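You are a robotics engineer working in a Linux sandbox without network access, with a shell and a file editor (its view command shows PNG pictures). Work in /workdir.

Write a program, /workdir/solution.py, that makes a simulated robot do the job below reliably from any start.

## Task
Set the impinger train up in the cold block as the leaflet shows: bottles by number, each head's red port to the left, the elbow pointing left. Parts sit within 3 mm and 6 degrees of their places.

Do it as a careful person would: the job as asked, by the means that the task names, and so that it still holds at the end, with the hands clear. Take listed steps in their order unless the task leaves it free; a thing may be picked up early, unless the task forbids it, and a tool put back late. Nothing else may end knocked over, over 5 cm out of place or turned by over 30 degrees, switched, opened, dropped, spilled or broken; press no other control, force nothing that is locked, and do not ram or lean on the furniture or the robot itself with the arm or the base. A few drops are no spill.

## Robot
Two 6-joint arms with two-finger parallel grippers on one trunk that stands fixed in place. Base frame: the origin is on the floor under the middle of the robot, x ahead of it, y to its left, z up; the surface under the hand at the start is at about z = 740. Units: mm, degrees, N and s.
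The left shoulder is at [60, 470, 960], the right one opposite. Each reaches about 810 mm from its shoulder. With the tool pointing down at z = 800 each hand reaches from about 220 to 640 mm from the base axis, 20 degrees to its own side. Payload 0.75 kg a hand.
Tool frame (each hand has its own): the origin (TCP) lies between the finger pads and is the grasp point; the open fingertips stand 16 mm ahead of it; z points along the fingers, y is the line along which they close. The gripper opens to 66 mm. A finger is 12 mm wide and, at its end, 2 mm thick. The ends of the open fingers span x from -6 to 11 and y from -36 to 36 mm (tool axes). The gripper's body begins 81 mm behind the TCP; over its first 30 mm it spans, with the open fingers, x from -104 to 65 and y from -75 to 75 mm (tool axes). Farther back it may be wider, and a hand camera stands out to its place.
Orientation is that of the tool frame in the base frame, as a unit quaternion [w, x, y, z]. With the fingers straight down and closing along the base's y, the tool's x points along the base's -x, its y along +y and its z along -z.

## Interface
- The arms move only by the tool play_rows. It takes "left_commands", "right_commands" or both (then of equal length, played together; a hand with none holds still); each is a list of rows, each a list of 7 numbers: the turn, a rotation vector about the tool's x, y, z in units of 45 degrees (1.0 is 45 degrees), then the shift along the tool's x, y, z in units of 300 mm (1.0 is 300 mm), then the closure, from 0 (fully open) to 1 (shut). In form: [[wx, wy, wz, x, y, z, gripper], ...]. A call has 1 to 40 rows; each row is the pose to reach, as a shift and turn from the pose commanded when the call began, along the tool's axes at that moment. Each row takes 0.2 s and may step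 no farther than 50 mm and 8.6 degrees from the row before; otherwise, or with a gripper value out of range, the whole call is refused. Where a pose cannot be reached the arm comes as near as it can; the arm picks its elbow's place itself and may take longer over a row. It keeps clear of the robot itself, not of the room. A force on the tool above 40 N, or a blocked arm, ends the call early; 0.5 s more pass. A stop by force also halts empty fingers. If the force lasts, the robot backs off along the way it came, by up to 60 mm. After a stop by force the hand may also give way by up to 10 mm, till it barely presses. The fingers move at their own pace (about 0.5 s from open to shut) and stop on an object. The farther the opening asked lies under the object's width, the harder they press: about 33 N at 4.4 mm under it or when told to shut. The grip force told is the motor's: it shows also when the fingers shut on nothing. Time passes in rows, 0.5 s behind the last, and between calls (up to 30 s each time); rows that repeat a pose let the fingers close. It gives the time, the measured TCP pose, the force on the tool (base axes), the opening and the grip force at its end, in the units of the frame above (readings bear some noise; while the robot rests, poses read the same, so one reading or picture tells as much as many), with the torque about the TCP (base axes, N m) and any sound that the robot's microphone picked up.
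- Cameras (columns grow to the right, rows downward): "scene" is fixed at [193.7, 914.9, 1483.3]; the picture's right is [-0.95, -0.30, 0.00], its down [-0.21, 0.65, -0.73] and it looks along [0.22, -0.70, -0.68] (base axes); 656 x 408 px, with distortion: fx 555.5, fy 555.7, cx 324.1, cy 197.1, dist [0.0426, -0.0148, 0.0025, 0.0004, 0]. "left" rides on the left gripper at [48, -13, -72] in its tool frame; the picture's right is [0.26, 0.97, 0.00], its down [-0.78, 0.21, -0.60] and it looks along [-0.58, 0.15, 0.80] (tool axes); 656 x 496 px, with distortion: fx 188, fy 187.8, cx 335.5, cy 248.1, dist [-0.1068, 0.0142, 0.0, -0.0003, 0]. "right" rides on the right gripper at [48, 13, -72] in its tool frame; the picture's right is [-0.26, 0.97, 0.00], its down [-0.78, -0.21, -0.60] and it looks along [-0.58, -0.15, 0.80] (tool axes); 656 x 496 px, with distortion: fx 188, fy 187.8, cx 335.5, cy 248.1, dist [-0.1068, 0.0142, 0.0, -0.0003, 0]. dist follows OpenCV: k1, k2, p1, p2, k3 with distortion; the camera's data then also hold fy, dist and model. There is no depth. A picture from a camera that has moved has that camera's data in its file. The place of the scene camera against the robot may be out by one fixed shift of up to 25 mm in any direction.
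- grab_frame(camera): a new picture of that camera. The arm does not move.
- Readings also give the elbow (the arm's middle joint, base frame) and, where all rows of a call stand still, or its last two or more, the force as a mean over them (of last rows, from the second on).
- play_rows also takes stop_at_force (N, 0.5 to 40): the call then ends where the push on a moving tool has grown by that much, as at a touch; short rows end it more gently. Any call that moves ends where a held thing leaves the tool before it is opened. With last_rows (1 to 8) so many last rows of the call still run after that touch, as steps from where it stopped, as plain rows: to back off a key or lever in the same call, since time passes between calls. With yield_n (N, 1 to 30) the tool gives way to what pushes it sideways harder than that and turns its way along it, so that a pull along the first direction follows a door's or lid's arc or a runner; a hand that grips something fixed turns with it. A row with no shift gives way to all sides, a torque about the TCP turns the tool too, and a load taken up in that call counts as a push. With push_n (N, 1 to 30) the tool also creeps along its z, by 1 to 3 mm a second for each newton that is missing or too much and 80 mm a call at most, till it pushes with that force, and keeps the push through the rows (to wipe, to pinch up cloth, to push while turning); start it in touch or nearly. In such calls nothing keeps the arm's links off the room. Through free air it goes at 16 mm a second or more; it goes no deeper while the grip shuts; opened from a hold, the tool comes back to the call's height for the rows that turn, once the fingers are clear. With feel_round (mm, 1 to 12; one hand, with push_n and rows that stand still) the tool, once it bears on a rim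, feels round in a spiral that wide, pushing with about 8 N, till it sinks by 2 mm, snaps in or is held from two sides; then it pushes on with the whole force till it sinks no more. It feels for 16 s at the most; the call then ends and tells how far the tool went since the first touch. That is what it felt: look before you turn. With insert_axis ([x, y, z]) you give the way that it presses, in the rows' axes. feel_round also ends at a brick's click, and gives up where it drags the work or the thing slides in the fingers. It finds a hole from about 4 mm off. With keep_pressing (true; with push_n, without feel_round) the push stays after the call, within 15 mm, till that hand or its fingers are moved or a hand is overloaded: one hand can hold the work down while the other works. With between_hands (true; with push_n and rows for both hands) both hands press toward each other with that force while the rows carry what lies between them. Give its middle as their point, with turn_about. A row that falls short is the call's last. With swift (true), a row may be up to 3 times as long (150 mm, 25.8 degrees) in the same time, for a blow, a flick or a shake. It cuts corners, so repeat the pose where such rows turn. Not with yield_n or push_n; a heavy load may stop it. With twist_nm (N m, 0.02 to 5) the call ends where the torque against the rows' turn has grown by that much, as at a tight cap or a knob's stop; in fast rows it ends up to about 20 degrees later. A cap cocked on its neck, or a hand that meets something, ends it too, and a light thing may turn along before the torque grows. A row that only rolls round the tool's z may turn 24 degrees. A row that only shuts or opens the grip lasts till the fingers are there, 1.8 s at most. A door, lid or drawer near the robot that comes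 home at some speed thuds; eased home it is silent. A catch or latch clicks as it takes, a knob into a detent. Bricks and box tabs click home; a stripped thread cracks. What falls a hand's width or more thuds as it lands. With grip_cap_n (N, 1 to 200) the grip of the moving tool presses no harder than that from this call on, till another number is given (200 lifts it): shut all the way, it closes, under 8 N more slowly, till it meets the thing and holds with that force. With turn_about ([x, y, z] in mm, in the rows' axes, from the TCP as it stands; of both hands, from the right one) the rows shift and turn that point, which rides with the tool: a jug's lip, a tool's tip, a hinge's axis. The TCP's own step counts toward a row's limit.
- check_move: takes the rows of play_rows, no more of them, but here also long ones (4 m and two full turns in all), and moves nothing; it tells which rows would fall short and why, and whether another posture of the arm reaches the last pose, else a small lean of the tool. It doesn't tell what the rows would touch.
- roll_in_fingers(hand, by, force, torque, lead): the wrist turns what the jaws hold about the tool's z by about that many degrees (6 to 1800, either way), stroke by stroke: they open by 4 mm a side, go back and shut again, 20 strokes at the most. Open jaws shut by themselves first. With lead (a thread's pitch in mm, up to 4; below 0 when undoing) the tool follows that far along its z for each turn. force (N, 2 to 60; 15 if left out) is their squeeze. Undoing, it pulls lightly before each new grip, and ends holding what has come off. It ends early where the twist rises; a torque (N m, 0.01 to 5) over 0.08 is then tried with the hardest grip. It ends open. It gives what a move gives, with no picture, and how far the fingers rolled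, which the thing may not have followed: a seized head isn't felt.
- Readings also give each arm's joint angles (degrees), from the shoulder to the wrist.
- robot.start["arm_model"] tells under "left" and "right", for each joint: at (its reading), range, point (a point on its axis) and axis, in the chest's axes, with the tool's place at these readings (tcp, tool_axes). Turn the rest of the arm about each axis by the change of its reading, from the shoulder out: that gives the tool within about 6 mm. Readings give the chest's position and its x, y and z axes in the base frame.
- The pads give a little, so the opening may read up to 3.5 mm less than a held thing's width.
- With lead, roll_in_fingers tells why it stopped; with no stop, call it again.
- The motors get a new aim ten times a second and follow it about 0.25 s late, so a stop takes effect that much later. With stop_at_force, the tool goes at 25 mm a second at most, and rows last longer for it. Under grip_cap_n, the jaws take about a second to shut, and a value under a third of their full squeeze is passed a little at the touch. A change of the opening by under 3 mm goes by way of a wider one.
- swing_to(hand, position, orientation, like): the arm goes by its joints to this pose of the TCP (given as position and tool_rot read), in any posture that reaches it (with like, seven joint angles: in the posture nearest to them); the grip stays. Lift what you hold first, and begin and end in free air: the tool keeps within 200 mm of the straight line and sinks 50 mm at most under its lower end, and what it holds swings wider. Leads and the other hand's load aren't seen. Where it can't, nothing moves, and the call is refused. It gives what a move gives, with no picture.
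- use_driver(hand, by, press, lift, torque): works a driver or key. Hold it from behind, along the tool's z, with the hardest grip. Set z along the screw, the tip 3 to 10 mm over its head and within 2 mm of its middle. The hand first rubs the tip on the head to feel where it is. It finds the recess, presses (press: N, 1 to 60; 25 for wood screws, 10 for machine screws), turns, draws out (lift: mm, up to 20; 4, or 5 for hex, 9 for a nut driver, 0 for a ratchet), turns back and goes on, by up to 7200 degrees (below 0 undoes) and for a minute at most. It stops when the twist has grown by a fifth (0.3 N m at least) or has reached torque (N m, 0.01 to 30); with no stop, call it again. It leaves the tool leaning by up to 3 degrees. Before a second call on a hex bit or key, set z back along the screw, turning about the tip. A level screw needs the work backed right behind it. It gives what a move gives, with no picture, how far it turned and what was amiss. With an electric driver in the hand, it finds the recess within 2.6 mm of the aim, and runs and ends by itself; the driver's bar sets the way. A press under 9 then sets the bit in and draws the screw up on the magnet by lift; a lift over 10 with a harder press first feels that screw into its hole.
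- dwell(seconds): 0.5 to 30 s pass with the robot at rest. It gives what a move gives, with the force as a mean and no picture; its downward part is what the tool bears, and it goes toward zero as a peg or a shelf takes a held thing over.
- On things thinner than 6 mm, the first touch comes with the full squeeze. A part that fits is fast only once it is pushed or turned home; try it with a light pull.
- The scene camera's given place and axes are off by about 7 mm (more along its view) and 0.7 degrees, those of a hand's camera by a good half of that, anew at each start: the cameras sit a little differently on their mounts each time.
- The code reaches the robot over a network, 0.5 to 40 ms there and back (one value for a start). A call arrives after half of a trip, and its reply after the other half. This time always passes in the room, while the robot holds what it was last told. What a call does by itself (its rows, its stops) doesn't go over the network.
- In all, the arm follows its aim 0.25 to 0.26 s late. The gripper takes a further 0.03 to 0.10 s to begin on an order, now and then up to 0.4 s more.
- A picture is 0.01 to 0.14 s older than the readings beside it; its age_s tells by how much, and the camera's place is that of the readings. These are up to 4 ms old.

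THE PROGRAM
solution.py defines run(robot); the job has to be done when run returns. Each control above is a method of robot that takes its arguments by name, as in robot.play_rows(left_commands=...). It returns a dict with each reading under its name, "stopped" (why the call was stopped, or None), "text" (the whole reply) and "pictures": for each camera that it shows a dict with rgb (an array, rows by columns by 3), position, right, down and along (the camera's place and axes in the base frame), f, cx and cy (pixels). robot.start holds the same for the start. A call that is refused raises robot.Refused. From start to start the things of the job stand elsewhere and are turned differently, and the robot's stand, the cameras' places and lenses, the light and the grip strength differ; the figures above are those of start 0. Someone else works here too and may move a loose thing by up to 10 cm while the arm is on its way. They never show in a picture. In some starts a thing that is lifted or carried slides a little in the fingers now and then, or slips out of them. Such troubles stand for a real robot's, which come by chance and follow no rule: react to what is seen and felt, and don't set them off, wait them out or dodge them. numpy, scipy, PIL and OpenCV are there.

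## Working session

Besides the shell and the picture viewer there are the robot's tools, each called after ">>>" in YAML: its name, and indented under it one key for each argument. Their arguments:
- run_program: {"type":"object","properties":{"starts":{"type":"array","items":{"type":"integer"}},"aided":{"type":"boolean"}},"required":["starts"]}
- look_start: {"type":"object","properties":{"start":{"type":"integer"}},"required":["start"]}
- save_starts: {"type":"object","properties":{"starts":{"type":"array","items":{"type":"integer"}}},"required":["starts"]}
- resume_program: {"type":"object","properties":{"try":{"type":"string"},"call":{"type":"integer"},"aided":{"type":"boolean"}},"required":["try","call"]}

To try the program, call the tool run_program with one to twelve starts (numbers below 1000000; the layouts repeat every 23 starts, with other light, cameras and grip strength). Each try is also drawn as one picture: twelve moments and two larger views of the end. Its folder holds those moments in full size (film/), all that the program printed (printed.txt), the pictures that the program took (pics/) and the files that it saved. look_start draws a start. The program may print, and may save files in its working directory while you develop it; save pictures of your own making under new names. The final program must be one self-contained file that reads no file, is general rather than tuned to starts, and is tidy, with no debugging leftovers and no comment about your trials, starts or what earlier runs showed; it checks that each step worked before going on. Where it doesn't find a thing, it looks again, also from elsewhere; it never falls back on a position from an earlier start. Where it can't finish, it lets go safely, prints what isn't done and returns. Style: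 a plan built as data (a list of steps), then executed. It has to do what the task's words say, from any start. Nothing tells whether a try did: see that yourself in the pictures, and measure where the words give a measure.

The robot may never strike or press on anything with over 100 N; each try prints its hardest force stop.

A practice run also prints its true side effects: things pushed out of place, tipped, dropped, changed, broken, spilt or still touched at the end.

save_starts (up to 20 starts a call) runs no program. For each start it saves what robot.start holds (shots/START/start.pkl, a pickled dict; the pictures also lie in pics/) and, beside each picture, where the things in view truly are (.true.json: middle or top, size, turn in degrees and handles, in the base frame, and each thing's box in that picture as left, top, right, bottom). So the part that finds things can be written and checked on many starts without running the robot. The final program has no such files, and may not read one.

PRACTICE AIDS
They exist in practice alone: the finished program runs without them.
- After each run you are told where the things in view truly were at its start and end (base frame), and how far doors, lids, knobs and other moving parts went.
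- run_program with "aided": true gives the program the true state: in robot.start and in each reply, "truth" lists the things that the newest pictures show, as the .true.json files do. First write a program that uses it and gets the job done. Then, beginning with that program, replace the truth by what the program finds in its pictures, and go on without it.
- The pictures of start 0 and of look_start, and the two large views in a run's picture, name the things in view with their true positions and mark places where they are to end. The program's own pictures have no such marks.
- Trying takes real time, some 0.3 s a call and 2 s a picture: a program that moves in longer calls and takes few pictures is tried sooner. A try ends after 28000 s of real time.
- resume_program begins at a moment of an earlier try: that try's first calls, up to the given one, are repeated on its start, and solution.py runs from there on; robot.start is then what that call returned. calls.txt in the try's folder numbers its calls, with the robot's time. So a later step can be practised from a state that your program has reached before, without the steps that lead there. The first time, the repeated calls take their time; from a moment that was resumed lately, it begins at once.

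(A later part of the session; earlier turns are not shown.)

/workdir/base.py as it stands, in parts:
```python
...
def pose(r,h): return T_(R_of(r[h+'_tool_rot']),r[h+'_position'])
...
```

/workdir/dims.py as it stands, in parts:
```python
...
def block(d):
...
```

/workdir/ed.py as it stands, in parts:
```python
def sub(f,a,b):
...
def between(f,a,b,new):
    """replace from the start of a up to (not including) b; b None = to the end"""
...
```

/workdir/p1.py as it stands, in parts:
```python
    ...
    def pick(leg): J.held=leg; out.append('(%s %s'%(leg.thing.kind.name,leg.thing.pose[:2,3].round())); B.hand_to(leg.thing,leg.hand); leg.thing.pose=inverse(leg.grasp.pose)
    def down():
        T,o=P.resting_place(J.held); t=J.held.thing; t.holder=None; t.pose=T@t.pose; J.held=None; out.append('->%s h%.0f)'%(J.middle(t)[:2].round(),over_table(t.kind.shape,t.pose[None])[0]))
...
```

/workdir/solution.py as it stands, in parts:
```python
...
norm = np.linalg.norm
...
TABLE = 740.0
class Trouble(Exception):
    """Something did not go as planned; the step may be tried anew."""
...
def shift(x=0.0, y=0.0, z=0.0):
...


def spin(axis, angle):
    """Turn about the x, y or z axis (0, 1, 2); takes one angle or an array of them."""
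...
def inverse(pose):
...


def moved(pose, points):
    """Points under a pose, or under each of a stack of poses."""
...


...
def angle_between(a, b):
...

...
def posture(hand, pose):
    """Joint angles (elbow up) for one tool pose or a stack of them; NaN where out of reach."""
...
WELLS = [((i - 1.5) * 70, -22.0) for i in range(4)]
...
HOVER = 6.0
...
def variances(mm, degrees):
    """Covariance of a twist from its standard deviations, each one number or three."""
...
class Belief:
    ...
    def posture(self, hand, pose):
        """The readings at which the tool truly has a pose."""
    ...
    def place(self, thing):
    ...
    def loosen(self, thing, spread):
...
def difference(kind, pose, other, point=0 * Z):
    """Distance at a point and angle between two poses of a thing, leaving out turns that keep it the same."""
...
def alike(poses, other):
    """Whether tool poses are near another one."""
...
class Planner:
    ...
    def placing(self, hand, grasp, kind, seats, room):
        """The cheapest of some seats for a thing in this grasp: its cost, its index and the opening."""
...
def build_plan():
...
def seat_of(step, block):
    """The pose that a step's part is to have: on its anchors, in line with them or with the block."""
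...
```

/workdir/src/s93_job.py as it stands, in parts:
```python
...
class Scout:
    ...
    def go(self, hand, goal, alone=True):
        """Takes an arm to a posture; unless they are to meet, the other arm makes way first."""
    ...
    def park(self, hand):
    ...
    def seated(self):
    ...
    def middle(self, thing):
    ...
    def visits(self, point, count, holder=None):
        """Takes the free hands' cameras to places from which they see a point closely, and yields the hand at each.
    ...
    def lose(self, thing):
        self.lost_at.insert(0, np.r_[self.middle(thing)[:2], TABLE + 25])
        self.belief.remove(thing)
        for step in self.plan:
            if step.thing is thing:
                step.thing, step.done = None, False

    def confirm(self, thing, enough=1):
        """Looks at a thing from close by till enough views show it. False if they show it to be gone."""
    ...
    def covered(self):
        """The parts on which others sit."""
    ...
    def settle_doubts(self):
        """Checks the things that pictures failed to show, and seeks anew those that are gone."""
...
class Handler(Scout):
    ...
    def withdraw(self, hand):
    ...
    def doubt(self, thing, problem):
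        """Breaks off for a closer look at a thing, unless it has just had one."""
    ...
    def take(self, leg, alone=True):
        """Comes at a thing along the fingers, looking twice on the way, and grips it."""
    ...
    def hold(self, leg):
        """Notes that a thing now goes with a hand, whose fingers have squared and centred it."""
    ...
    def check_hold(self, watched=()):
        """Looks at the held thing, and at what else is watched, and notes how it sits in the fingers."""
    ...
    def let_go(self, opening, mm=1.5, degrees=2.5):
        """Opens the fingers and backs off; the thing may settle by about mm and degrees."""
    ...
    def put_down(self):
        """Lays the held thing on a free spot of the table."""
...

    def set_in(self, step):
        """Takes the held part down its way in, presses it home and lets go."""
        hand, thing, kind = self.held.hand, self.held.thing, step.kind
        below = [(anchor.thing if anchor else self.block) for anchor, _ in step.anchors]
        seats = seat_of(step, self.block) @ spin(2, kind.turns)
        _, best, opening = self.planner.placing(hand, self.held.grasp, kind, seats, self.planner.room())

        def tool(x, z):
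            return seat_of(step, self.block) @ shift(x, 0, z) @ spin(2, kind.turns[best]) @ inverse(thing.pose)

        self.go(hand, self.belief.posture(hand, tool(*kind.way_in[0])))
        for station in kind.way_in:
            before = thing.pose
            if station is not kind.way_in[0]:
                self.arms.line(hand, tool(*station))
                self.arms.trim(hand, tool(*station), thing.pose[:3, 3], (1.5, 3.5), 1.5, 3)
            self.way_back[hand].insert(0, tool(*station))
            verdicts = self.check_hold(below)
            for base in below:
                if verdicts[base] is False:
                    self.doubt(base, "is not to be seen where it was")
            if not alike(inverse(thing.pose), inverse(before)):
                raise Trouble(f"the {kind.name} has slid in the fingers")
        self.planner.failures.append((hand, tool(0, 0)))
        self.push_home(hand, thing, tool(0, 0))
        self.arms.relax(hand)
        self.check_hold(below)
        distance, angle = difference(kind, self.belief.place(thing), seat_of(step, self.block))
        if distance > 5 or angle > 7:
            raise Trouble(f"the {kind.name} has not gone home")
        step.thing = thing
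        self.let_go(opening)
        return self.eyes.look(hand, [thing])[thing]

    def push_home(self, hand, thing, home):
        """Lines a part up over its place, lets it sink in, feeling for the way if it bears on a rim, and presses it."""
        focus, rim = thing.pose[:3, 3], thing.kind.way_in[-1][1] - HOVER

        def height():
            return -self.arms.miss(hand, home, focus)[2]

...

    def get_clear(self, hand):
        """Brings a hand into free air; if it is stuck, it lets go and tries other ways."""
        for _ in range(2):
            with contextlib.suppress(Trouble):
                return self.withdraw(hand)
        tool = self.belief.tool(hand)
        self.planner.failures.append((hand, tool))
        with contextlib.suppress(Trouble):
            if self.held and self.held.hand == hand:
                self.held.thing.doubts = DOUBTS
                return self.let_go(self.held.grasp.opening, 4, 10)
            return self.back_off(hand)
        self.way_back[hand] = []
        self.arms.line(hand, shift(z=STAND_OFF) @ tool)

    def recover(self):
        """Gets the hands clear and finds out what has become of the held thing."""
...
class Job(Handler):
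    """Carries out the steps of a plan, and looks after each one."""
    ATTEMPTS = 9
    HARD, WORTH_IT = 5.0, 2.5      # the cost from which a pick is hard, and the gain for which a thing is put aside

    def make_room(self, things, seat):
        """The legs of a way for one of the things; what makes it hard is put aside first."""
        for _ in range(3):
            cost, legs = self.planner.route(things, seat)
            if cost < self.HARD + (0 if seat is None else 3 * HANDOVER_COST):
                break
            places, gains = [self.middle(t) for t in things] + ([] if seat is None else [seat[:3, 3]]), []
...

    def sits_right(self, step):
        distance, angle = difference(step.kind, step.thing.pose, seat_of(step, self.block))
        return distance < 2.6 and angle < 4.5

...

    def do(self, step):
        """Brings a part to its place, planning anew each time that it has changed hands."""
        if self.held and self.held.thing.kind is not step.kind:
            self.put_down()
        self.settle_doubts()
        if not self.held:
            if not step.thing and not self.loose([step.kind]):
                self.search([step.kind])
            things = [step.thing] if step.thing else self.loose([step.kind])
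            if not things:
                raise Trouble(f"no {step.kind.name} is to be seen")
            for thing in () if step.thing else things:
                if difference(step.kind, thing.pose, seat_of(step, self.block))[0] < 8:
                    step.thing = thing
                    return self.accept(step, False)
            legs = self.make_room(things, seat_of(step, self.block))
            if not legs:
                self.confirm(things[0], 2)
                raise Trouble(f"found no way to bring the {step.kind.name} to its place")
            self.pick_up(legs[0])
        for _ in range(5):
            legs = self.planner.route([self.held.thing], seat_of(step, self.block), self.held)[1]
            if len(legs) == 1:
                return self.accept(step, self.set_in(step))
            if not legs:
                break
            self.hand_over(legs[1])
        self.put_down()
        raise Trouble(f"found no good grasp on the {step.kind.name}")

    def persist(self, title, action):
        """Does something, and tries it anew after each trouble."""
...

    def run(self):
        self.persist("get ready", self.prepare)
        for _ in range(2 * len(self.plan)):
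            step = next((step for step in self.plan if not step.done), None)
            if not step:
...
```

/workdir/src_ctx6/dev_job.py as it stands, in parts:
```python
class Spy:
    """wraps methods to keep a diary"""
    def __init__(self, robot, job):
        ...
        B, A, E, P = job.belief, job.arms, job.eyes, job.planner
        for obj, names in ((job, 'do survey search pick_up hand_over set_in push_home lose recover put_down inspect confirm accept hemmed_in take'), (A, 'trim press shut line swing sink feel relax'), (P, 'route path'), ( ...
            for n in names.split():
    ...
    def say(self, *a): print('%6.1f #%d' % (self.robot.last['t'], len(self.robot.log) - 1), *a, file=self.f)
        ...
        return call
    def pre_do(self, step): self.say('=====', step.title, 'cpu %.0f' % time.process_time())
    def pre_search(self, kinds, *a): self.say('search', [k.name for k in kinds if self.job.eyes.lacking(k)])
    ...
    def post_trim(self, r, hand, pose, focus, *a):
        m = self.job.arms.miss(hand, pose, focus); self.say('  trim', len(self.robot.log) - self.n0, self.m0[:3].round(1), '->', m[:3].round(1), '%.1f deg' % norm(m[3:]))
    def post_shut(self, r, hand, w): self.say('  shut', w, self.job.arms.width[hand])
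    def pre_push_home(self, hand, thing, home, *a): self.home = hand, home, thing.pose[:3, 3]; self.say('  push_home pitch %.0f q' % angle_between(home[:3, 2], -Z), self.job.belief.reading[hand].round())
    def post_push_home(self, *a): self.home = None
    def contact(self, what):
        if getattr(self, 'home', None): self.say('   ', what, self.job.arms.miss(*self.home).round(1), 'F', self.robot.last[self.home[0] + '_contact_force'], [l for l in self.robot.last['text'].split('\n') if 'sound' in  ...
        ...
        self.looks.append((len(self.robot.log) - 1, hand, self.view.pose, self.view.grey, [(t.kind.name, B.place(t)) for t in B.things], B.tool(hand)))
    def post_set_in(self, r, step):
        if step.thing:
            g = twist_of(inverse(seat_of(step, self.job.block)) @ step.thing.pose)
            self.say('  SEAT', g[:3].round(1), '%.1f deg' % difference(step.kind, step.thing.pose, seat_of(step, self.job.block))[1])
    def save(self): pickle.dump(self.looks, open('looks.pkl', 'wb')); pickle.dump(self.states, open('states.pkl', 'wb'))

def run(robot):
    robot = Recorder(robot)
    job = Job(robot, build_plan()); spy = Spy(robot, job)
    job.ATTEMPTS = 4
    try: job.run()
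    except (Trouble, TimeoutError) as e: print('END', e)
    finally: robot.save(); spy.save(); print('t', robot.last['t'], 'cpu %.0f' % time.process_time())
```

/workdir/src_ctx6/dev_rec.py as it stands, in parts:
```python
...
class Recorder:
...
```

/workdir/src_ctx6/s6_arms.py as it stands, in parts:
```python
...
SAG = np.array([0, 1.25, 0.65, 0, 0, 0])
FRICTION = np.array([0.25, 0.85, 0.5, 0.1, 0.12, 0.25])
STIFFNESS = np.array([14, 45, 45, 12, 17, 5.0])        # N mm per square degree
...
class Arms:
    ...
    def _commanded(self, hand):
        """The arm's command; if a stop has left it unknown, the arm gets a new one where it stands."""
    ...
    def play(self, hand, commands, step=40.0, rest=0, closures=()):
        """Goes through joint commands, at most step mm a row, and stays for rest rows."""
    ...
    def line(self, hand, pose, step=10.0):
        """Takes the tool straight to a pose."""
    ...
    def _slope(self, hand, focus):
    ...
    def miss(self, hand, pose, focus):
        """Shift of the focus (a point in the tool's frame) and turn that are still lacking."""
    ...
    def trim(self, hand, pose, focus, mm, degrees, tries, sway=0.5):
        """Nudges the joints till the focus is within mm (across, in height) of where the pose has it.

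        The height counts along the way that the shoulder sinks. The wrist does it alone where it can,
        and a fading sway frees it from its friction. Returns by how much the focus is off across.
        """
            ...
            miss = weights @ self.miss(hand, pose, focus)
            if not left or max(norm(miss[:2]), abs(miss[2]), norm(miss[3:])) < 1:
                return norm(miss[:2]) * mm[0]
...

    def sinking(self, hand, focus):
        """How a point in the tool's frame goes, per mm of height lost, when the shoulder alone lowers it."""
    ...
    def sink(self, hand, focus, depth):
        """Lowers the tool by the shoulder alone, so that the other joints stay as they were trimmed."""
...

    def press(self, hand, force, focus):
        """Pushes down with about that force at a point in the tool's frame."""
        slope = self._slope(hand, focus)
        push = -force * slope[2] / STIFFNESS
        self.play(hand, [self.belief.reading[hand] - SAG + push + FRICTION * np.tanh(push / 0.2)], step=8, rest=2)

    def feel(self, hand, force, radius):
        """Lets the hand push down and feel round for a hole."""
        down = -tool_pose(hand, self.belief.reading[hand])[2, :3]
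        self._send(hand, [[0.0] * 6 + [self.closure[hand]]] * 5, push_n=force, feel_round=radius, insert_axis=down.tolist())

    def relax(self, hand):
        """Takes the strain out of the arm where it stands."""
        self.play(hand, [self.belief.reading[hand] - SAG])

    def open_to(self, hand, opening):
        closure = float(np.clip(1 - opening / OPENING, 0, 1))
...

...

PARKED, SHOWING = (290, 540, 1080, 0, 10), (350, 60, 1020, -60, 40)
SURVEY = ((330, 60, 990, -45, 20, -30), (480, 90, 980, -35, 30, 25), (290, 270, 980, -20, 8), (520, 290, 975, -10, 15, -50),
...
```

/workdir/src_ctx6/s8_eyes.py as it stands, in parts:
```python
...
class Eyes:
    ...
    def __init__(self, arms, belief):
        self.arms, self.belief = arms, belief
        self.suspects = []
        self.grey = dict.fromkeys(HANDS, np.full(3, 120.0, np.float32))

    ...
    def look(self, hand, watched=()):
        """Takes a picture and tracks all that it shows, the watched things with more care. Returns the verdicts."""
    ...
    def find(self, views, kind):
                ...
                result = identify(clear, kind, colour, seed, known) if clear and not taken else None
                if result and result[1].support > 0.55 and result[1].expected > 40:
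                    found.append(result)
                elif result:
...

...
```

```bash
cd /workdir && cat > e.py <<'E'
from ed import *
f='src/s93_job.py'
between(f,"    def set_in(self","    def get_clear",'''    def set_in(self, step):
        """Takes the held part down its way in, presses it home and lets go."""
        hand, thing, kind = self.held.hand, self.held.thing, step.kind
        below = [(anchor.thing if anchor else self.block) for anchor, _ in step.anchors]
        _, (drop, lean), turn, opening = self.planner.placing(
            hand, self.held.grasp, kind, seat_of(step, self.block), self.planner.room())

        def part(x, z):
            return seat_of(step, self.block) @ shift(x, 0, z) @ spin(0, lean) @ spin(2, turn)

        def tool(x, z):
            return part(x, z) @ inverse(thing.pose)

        self.go(hand, self.belief.posture(hand, tool(*kind.way_in[0])))
        for station in kind.way_in:
            before = thing.pose
            if station is not kind.way_in[0]:
                self.arms.line(hand, tool(*station))
                self.arms.trim(hand, tool(*station), thing.pose[:3, 3], (1.5, 3.5), 1.5, 3)
            self.way_back[hand].insert(0, tool(*station))
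            verdicts = self.check_hold(below)
            for base in below:
                if verdicts[base] is False:
                    self.doubt(base, "is not to be seen where it was")
            if not alike(inverse(thing.pose), inverse(before)):
                raise Trouble(f"the {kind.name} has slid in the fingers")
        self.planner.failures.append((hand, tool(0, drop)))
        may_feel = below == [self.block] or len(self.planner.failures) > 2
        try:
            self.sink_in(hand, thing, tool(0, drop), kind.way_in[-1][1] - HOVER - drop, may_feel)
            for force in (0,) if drop else (4, 12):
                self.arms.press(hand, force, thing.pose[:3, 3])
                self.jostled(below)
                self.check_hold(below)
                if self.belief.place(thing)[2, 3] - part(0, drop)[2, 3] < 2:
                    break
        finally:
            self.jostled(below)
        distance, angle = difference(kind, self.belief.place(thing), part(0, drop))
        if distance > 5 or angle > 15:
            raise Trouble(f"the {kind.name} has not gone home")
        step.thing = thing
        self.let_go(opening, 1.5, 2.5 + angle / 2)
        if drop:
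            thing.pose = seat_of(step, self.block) @ spin(2, turn)
        return self.eyes.look(hand, [thing])[thing]

    def jostled(self, things):
        """Notes that seated parts may have been shifted and turned a little."""
        for thing in things:
            if thing is not self.block:
                self.belief.loosen(thing, variances((0.3, 0.3, 0.05), (0.2, 0.2, 2)))

    def sink_in(self, hand, thing, home, rim, may_feel):
        """Lines a part up over its place and lets it sink past the rim, which lies that far above home."""
        focus = thing.pose[:3, 3]

        def height():
            return -self.arms.miss(hand, home, focus)[2]

        drift = self.arms.sinking(hand, focus)[0]
        if self.arms.trim(hand, shift(*(rim * Z - HOVER * drift)) @ home, focus, (0.6, 3.5), 1.2, 10, 0.9) > 2:
            raise Trouble(f"the {thing.kind.name} can't be lined up")
        self.arms.sink(hand, focus, height() - rim + 7)
        if height() > rim - 3 and may_feel:
            self.arms.feel(hand, 10, 4)
        if height() > rim - 3 or norm(self.arms.miss(hand, home, focus)[:2]) > 7:
            raise Trouble(f"the {thing.kind.name} didn't go in")
        self.arms.line(hand, shift(z=-2) @ home, step=5)

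    def straighten(self, thing, turn):
        """Turns a part about the vertical where it sits."""
        room = self.planner.room([thing])
        picks = [(cost + 3 * leg.grasp.hold.flaw + 4 * (thing.pose @ leg.reach)[2, 2], leg)
                 for hand in HANDS for leg, cost, _ in self.planner.picks(thing, hand, room)]
        if not picks:
            raise Trouble(f"found no way to turn the {thing.kind.name}")
        leg = min(picks, key=lambda pick: pick[0])[1]
        try:
            self.take(leg)
            self.arms.roll(leg.hand, turn)
            thing.pose = thing.pose @ spin(2, turn)
        finally:
            self.jostled(self.seated())
            self.arms.open_to(leg.hand, leg.grasp.opening)
        self.withdraw(leg.hand)

''')
between(f,"    def sits_right(self","    def do(self",'''    def faults(self, step):
        """Whether a step's part is out of its place, and by how much it is twisted there."""
        gap, turns = inverse(seat_of(step, self.block)) @ step.thing.pose, len(step.kind.turns)
        twist = (np.degrees(np.arctan2(gap[1, 0], gap[0, 0])) + 180 / turns) % (360 / turns) - 180 / turns
        astray = norm(gap[:3, 3]) > 2.7 or angle_between(gap[:3, 2], Z) > 6 or (turns == 2 and abs(twist) > 5)
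        return astray and step.thing not in self.covered(), twist * (turns == 1 and abs(twist) > 4.2)

    def accept(self, step, seen):
        """Checks a part that is in its place, from close by if it seems amiss, and notes the step as done."""
        thing, step.done = step.thing, False
        if not seen or any(self.faults(step)):
            self.belief.loosen(thing, variances(1, 2))
            if not self.confirm(thing, 3) and thing not in self.covered():
                self.lose(thing)
                raise Trouble(f"the {step.kind.name} is not in its place")
            if any(self.faults(step)):
                raise Trouble(f"the {step.kind.name} doesn't sit right")
        step.done, self.confirmed, self.planner.failures = True, set(), []

''')
sub(f,"""        self.settle_doubts()
        if not self.held:
""","""        self.settle_doubts()
        if step.thing and not self.faults(step)[0]:
            if self.faults(step)[1]:
                self.straighten(step.thing, -self.faults(step)[1])
            return self.accept(step, False)
        if not self.held:
""")
sub(f,"""                self.confirm(things[0], 2)
""","""                for thing in things:
                    if not self.confirm(thing, 2):
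                        self.lose(thing)
""")
sub(f,"""        self.lost_at.insert(0, np.r_[self.middle(thing)[:2], TABLE + 25])
""","""        self.lost_at.insert(0, np.r_[self.middle(thing)[:2], TABLE + 25])
        self.eyes.vacated.append((thing.kind, self.middle(thing)))
""")
between(f,"    def run(self):",None,'''    def inspect(self):
        """Looks the whole train over from close by; a part that is amiss counts as not done."""
        self.jostled(self.seated())
        seen = set()
        for x in (-80, 80):
            for hand in self.visits(moved(self.block.pose, np.array([x, WELLS[0][1], 125])), 2):
                seen |= {thing for thing, verdict in self.eyes.look(hand).items() if verdict}
        self.settle_doubts()
        for step in reversed(self.plan):
            try:
                if step.thing:
                    self.accept(step, step.thing in seen or step.thing in self.covered())
            except Trouble as trouble:
                print(f"{step.title}: {trouble}")

    def undone(self):
        return [step for step in self.plan if not step.done]

    def run(self):
        self.persist("get ready", self.prepare)
        for _ in range(self.ROUNDS):
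            for _ in range(2 * len(self.plan)):
                for step in self.undone()[:1]:
                    self.persist(step.title, functools.partial(self.do, step))
            self.persist("look the train over", self.inspect)
            if not self.undone():
                break

    def leave(self):
        """Lays down whatever is still held, and takes both hands out of the way."""
        for _ in range(3):
            with contextlib.suppress(Trouble):
                self.recover()
                if self.held:
                    self.put_down()
                break
        for hand in HANDS:
            with contextlib.suppress(Trouble):
                self.park(hand)


def run(robot):
    job = Job(robot, build_plan())
    try:
        job.run()
    except Trouble as trouble:
        print(trouble)
    finally:
        job.leave()
        print("\\n".join(f"not done: {step.title}" for step in job.undone()) or "the train is set up")
''')
sub(f,"    ATTEMPTS = 9\n","    ATTEMPTS, ROUNDS = 9, 4\n")
f='src/s8_eyes.py'
sub(f,"""        self.suspects = []
        self.grey""","""        self.suspects = []         # (merit, kind, place) of what might be there but wasn't made out
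        self.vacated = []          # (kind, place) of things that turned out not to be there
        self.grey""")
sub(f,"""                if result and result[1].support > 0.55 and result[1].expected > 40:
""","""                vacated = any(other is kind and norm(place - seed) < 45 for other, place in self.vacated)
                if result and result[1].support > (0.66 if vacated else 0.55) and result[1].expected > 40:
""")
f='src/s6_arms.py'
between(f,"    def press(self","    def feel(self",'''    def press(self, hand, force, focus):
        """Pushes down with about that force at a point in the tool's frame, then takes the strain out of the arm."""
        push = -force * self._slope(hand, focus)[2] / STIFFNESS
        self.play(hand, [self.belief.reading[hand] - SAG + push + FRICTION * np.tanh(push / 0.2)], step=8, rest=2)
        self.play(hand, [self.belief.reading[hand] - SAG])

    def roll(self, hand, turn):
        """Turns what the fingers hold about the vertical, by the last joint alone."""
        change = turn / self._slope(hand, np.zeros(3))[5, 5]
        command = np.r_[self._commanded(hand)[:5], self.belief.reading[hand][5] + change + FRICTION[5] * np.sign(change)]
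        self.play(hand, [command], rest=3)

''')
between(f,"    def relax(self","    def open_to","")
sub(f,"""            if not left or max(norm(miss[:2]), abs(miss[2]), norm(miss[3:])) < 1:""","""            if not left or max(norm(miss[:2]), abs(miss[2]), norm(miss[3:])) < 1 + 0.13 * max(0, tries - left - 2):""")
sub(f,"""        and a fading sway frees it from its friction. Returns by how much the focus is off across.""","""        and a fading sway frees it from its friction. Later tries ask for less. Returns how far it is off across.""")
sub(f,"(350, 60, 1020, -60, 40)","(400, 60, 1030, -60, 40)")
f='src/dev_job.py'
sub(f,"set_in push_home lose","set_in sink_in straighten lose")
sub(f,"def pre_push_home(","def pre_straighten(self, t, turn): self.say('STRAIGHTEN', t.kind.name, '%.1f' % turn)\n    def pre_inspect(self): self.say('===== inspect')\n    def post_inspect(self, r):\n        self.home = None; J = self.job; self.say('INSPECTED', ' '.join('%.1f/%.1f' % (norm(g[:3, 3]), np.degrees(np.arctan2(g[1, 0], g[0, 0]))) for g in [inverse(seat_of(s, J.block)) @ s.thing.pose for s in J.plan if s.thing]))\n    def pre_sink_in(")
sub(f,"    def post_push_home(self, *a): self.home = None\n","")
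sub(f,"def post_set_in(self, r, step):\n","def post_set_in(self, r, step):\n        self.home = None\n")
sub(f,"def pre_do(self, step): self.say(","def pre_do(self, step): self.home = None; self.say(")
sub(f,"'%.1f deg' % norm(m[3:]))","'%.1f deg' % norm(m[3:]), 'across %.1f' % r)")
between(f,"def run(robot):",None,'''def run(robot):
    robot = Recorder(robot)
    job = Job(robot, build_plan()); spy = Spy(robot, job)
    job.ATTEMPTS = 6
    try:
        try: job.run()
        except Trouble as e: print('END', e)
        job.leave(); print([s.title for s in job.undone()] or 'DONE')
    except TimeoutError as e: print('END', e)
    finally: robot.save(); spy.save(); print('t', robot.last['t'], 'cpu %.0f' % time.process_time())
''')
sub('src/dev_rec.py',"> 2300","> 2600")
E
python e.py && export OMP_NUM_THREADS=1 && python build.py && python build.py src/dev_rec.py src/dev_job.py && python -m pyflakes solution.py 2>&1 | head; grep -n "relax\|\.push\b\|sits_right\|push_home" solution.py
```

```text
python3.13: No module named pyflakes
2715:        for obj, names in ((job, 'do survey search pick_up hand_over set_in sink_in straighten lose recover put_down inspect confirm accept hemmed_in take'), (A, 'trim press shut line swing sink feel relax'), (P, 'route path'), (E, 'look track shoot find_all')):
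2758:    def pre_sink_in(self, hand, thing, home, *a): self.home = hand, home, thing.pose[:3, 3]; self.say('  push_home pitch %.0f q' % angle_between(home[:3, 2], -Z), self.job.belief.reading[hand].round())
```

```bash
cd /workdir && ls && ls src && wc -l src/*.py && ls runs | tail -12 && cat build.py && cat sc.py && cat dd.sh
```

```text
a1.py
a10.py
a2.py
a3.py
a4.py
a5.py
a6.py
a7.py
a8.py
a9.py
all1.sh
b1.py
b2.py
b3.py
b4.py
b5.py
b6.py
ba.py
base.py
build.py
c1.py
c2.py
c3.py
c4.py
c5.py
c6.py
c7.py
cam.py
dd.sh
dims.py
dv.py
e.py
e2.py
e3.py
ed.py
f1.py
f2.py
f3.py
f4.py
g1.py
g2.py
g3.py
h1.py
h2.py
h3.py
k1.py
lib.py
lk.py
mount.pkl
p1.py
p2.py
pics
runs
sc.py
scenes
shots
shots007.pkl
sl.py
solution.py
src
src_ctx5
src_ctx6
start0
t1.py
t2.py
t3.py
t4.py
t5.py
t6.py
t7.py
t8.py
tr.py
u1.py
u2.py
u3.py
u4.py
v
views007.pkl
vis0.py
y1.py
dev_job.py
dev_noise.py
dev_rec.py
dev_survey.py
s1_geom.py
s2_shapes.py
s3_vision.py
s4_models.py
s5_belief.py
s6_arms.py
s7_search.py
s8_eyes.py
s90_room.py
s91_planner.py
s92_plan.py
s93_job.py
    90 src/dev_job.py
    40 src/dev_noise.py
    27 src/dev_rec.py
    13 src/dev_survey.py
   169 src/s1_geom.py
   183 src/s2_shapes.py
   260 src/s3_vision.py
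   143 src/s4_models.py
   156 src/s5_belief.py
   203 src/s6_arms.py
   195 src/s7_search.py
   198 src/s8_eyes.py
   184 src/s90_room.py
   392 src/s91_planner.py
    37 src/s92_plan.py
   559 src/s93_job.py
  2849 total
018_start0
018_start15
018_start7
018_start8
019_start0
019_start1
019_start14
019_start15
019_start22
019_start3
019_start4
019_start6
import glob,sys
def text(extra=()):
    return ''.join(open(f).read() for f in sorted(glob.glob('/workdir/src/s[0-9]*.py'))+list(extra))
if __name__=='__main__':
    open('/workdir/lib.py','w').write(text())
    if len(sys.argv)>1:
        open('/workdir/solution.py','w').write(text([a for a in sys.argv[1:] if a!='final']))
"""score aided runs from the last truth seen of each thing"""
import pickle,sys,glob,numpy as np
def score(things):
    b=[t for t in things if t['name']=='cold block'][0]; a=np.radians(b['yaw']); Rm=np.array([[np.cos(a),-np.sin(a)],[np.sin(a),np.cos(a)]]); c=np.array(b['centre'][:2])
    W=[(i-1.5)*70 for i in range(4)]
    want=[('ice pack',x,34,787.5,180) for x in(-70,70)]+[(n+' impinger bottle',x,-22,800,0) for n,x in zip(('red','yellow','green','purple'),W)]+[('impinger head',x,-22,822,360) for x in W]+[('bridge tube',x+35,-22,889,180) for x in W[:3]]+[('inlet elbow',W[0]-21.3,-22,883,360),('drying tube',W[3]+12,-22,904,0)]
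    out=[]; worst=[0,0]
    for n,x,y,z,m in want:
        p=np.r_[c+Rm@[x,y],z]; cs=[(np.linalg.norm(np.array(t['centre'])-p),i) for i,t in enumerate(things) if t['name']==n]
        if not cs or min(cs)[0]>15: out.append('NO '+n.split()[-1]+'%d'%x); continue
        d,t=min(cs)[0],things[min(cs)[1]]; dy=(t['yaw']-b['yaw']+m/2)%m-m/2 if m else 0; an=max(abs(dy),t.get('tilt',0)); worst=np.maximum(worst,[d,an])
        if d>2.1 or an>3.5: out.append('%s%d d%.1f a%.0f t%d'%(n.split()[-1],x,d,dy,t.get('tilt',0)))
    return 'worst %.1f mm %.0f deg '%tuple(worst)+'; '.join(out)
if __name__=='__main__':
  for f in sorted(sum([glob.glob('runs/%s_*'%a) for a in sys.argv[1:]],[])):
    L=pickle.load(open(f+'/log.pkl','rb')); T=[r['truth'] for n,k,r in L if n=='grab_frame' and r.get('truth')][::-1]; things=list(T[0])
    for t in sum(T[1:6],[]):
        if not any(o['name']==t['name'] and np.linalg.norm(np.subtract(o['centre'],t['centre']))<30 for o in things): things.append(t)
    print(f[5:],score(things))
#!/bin/bash
# dd.sh FOLDER lo hi : diary lines between call numbers
awk -v lo=$2 -v hi=$3 '{split($0,a,"#"); n=a[2]+0; if (n>=lo && n<=hi) print}' runs/$1/diary.txt | cut -c1-${4:-170}
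```

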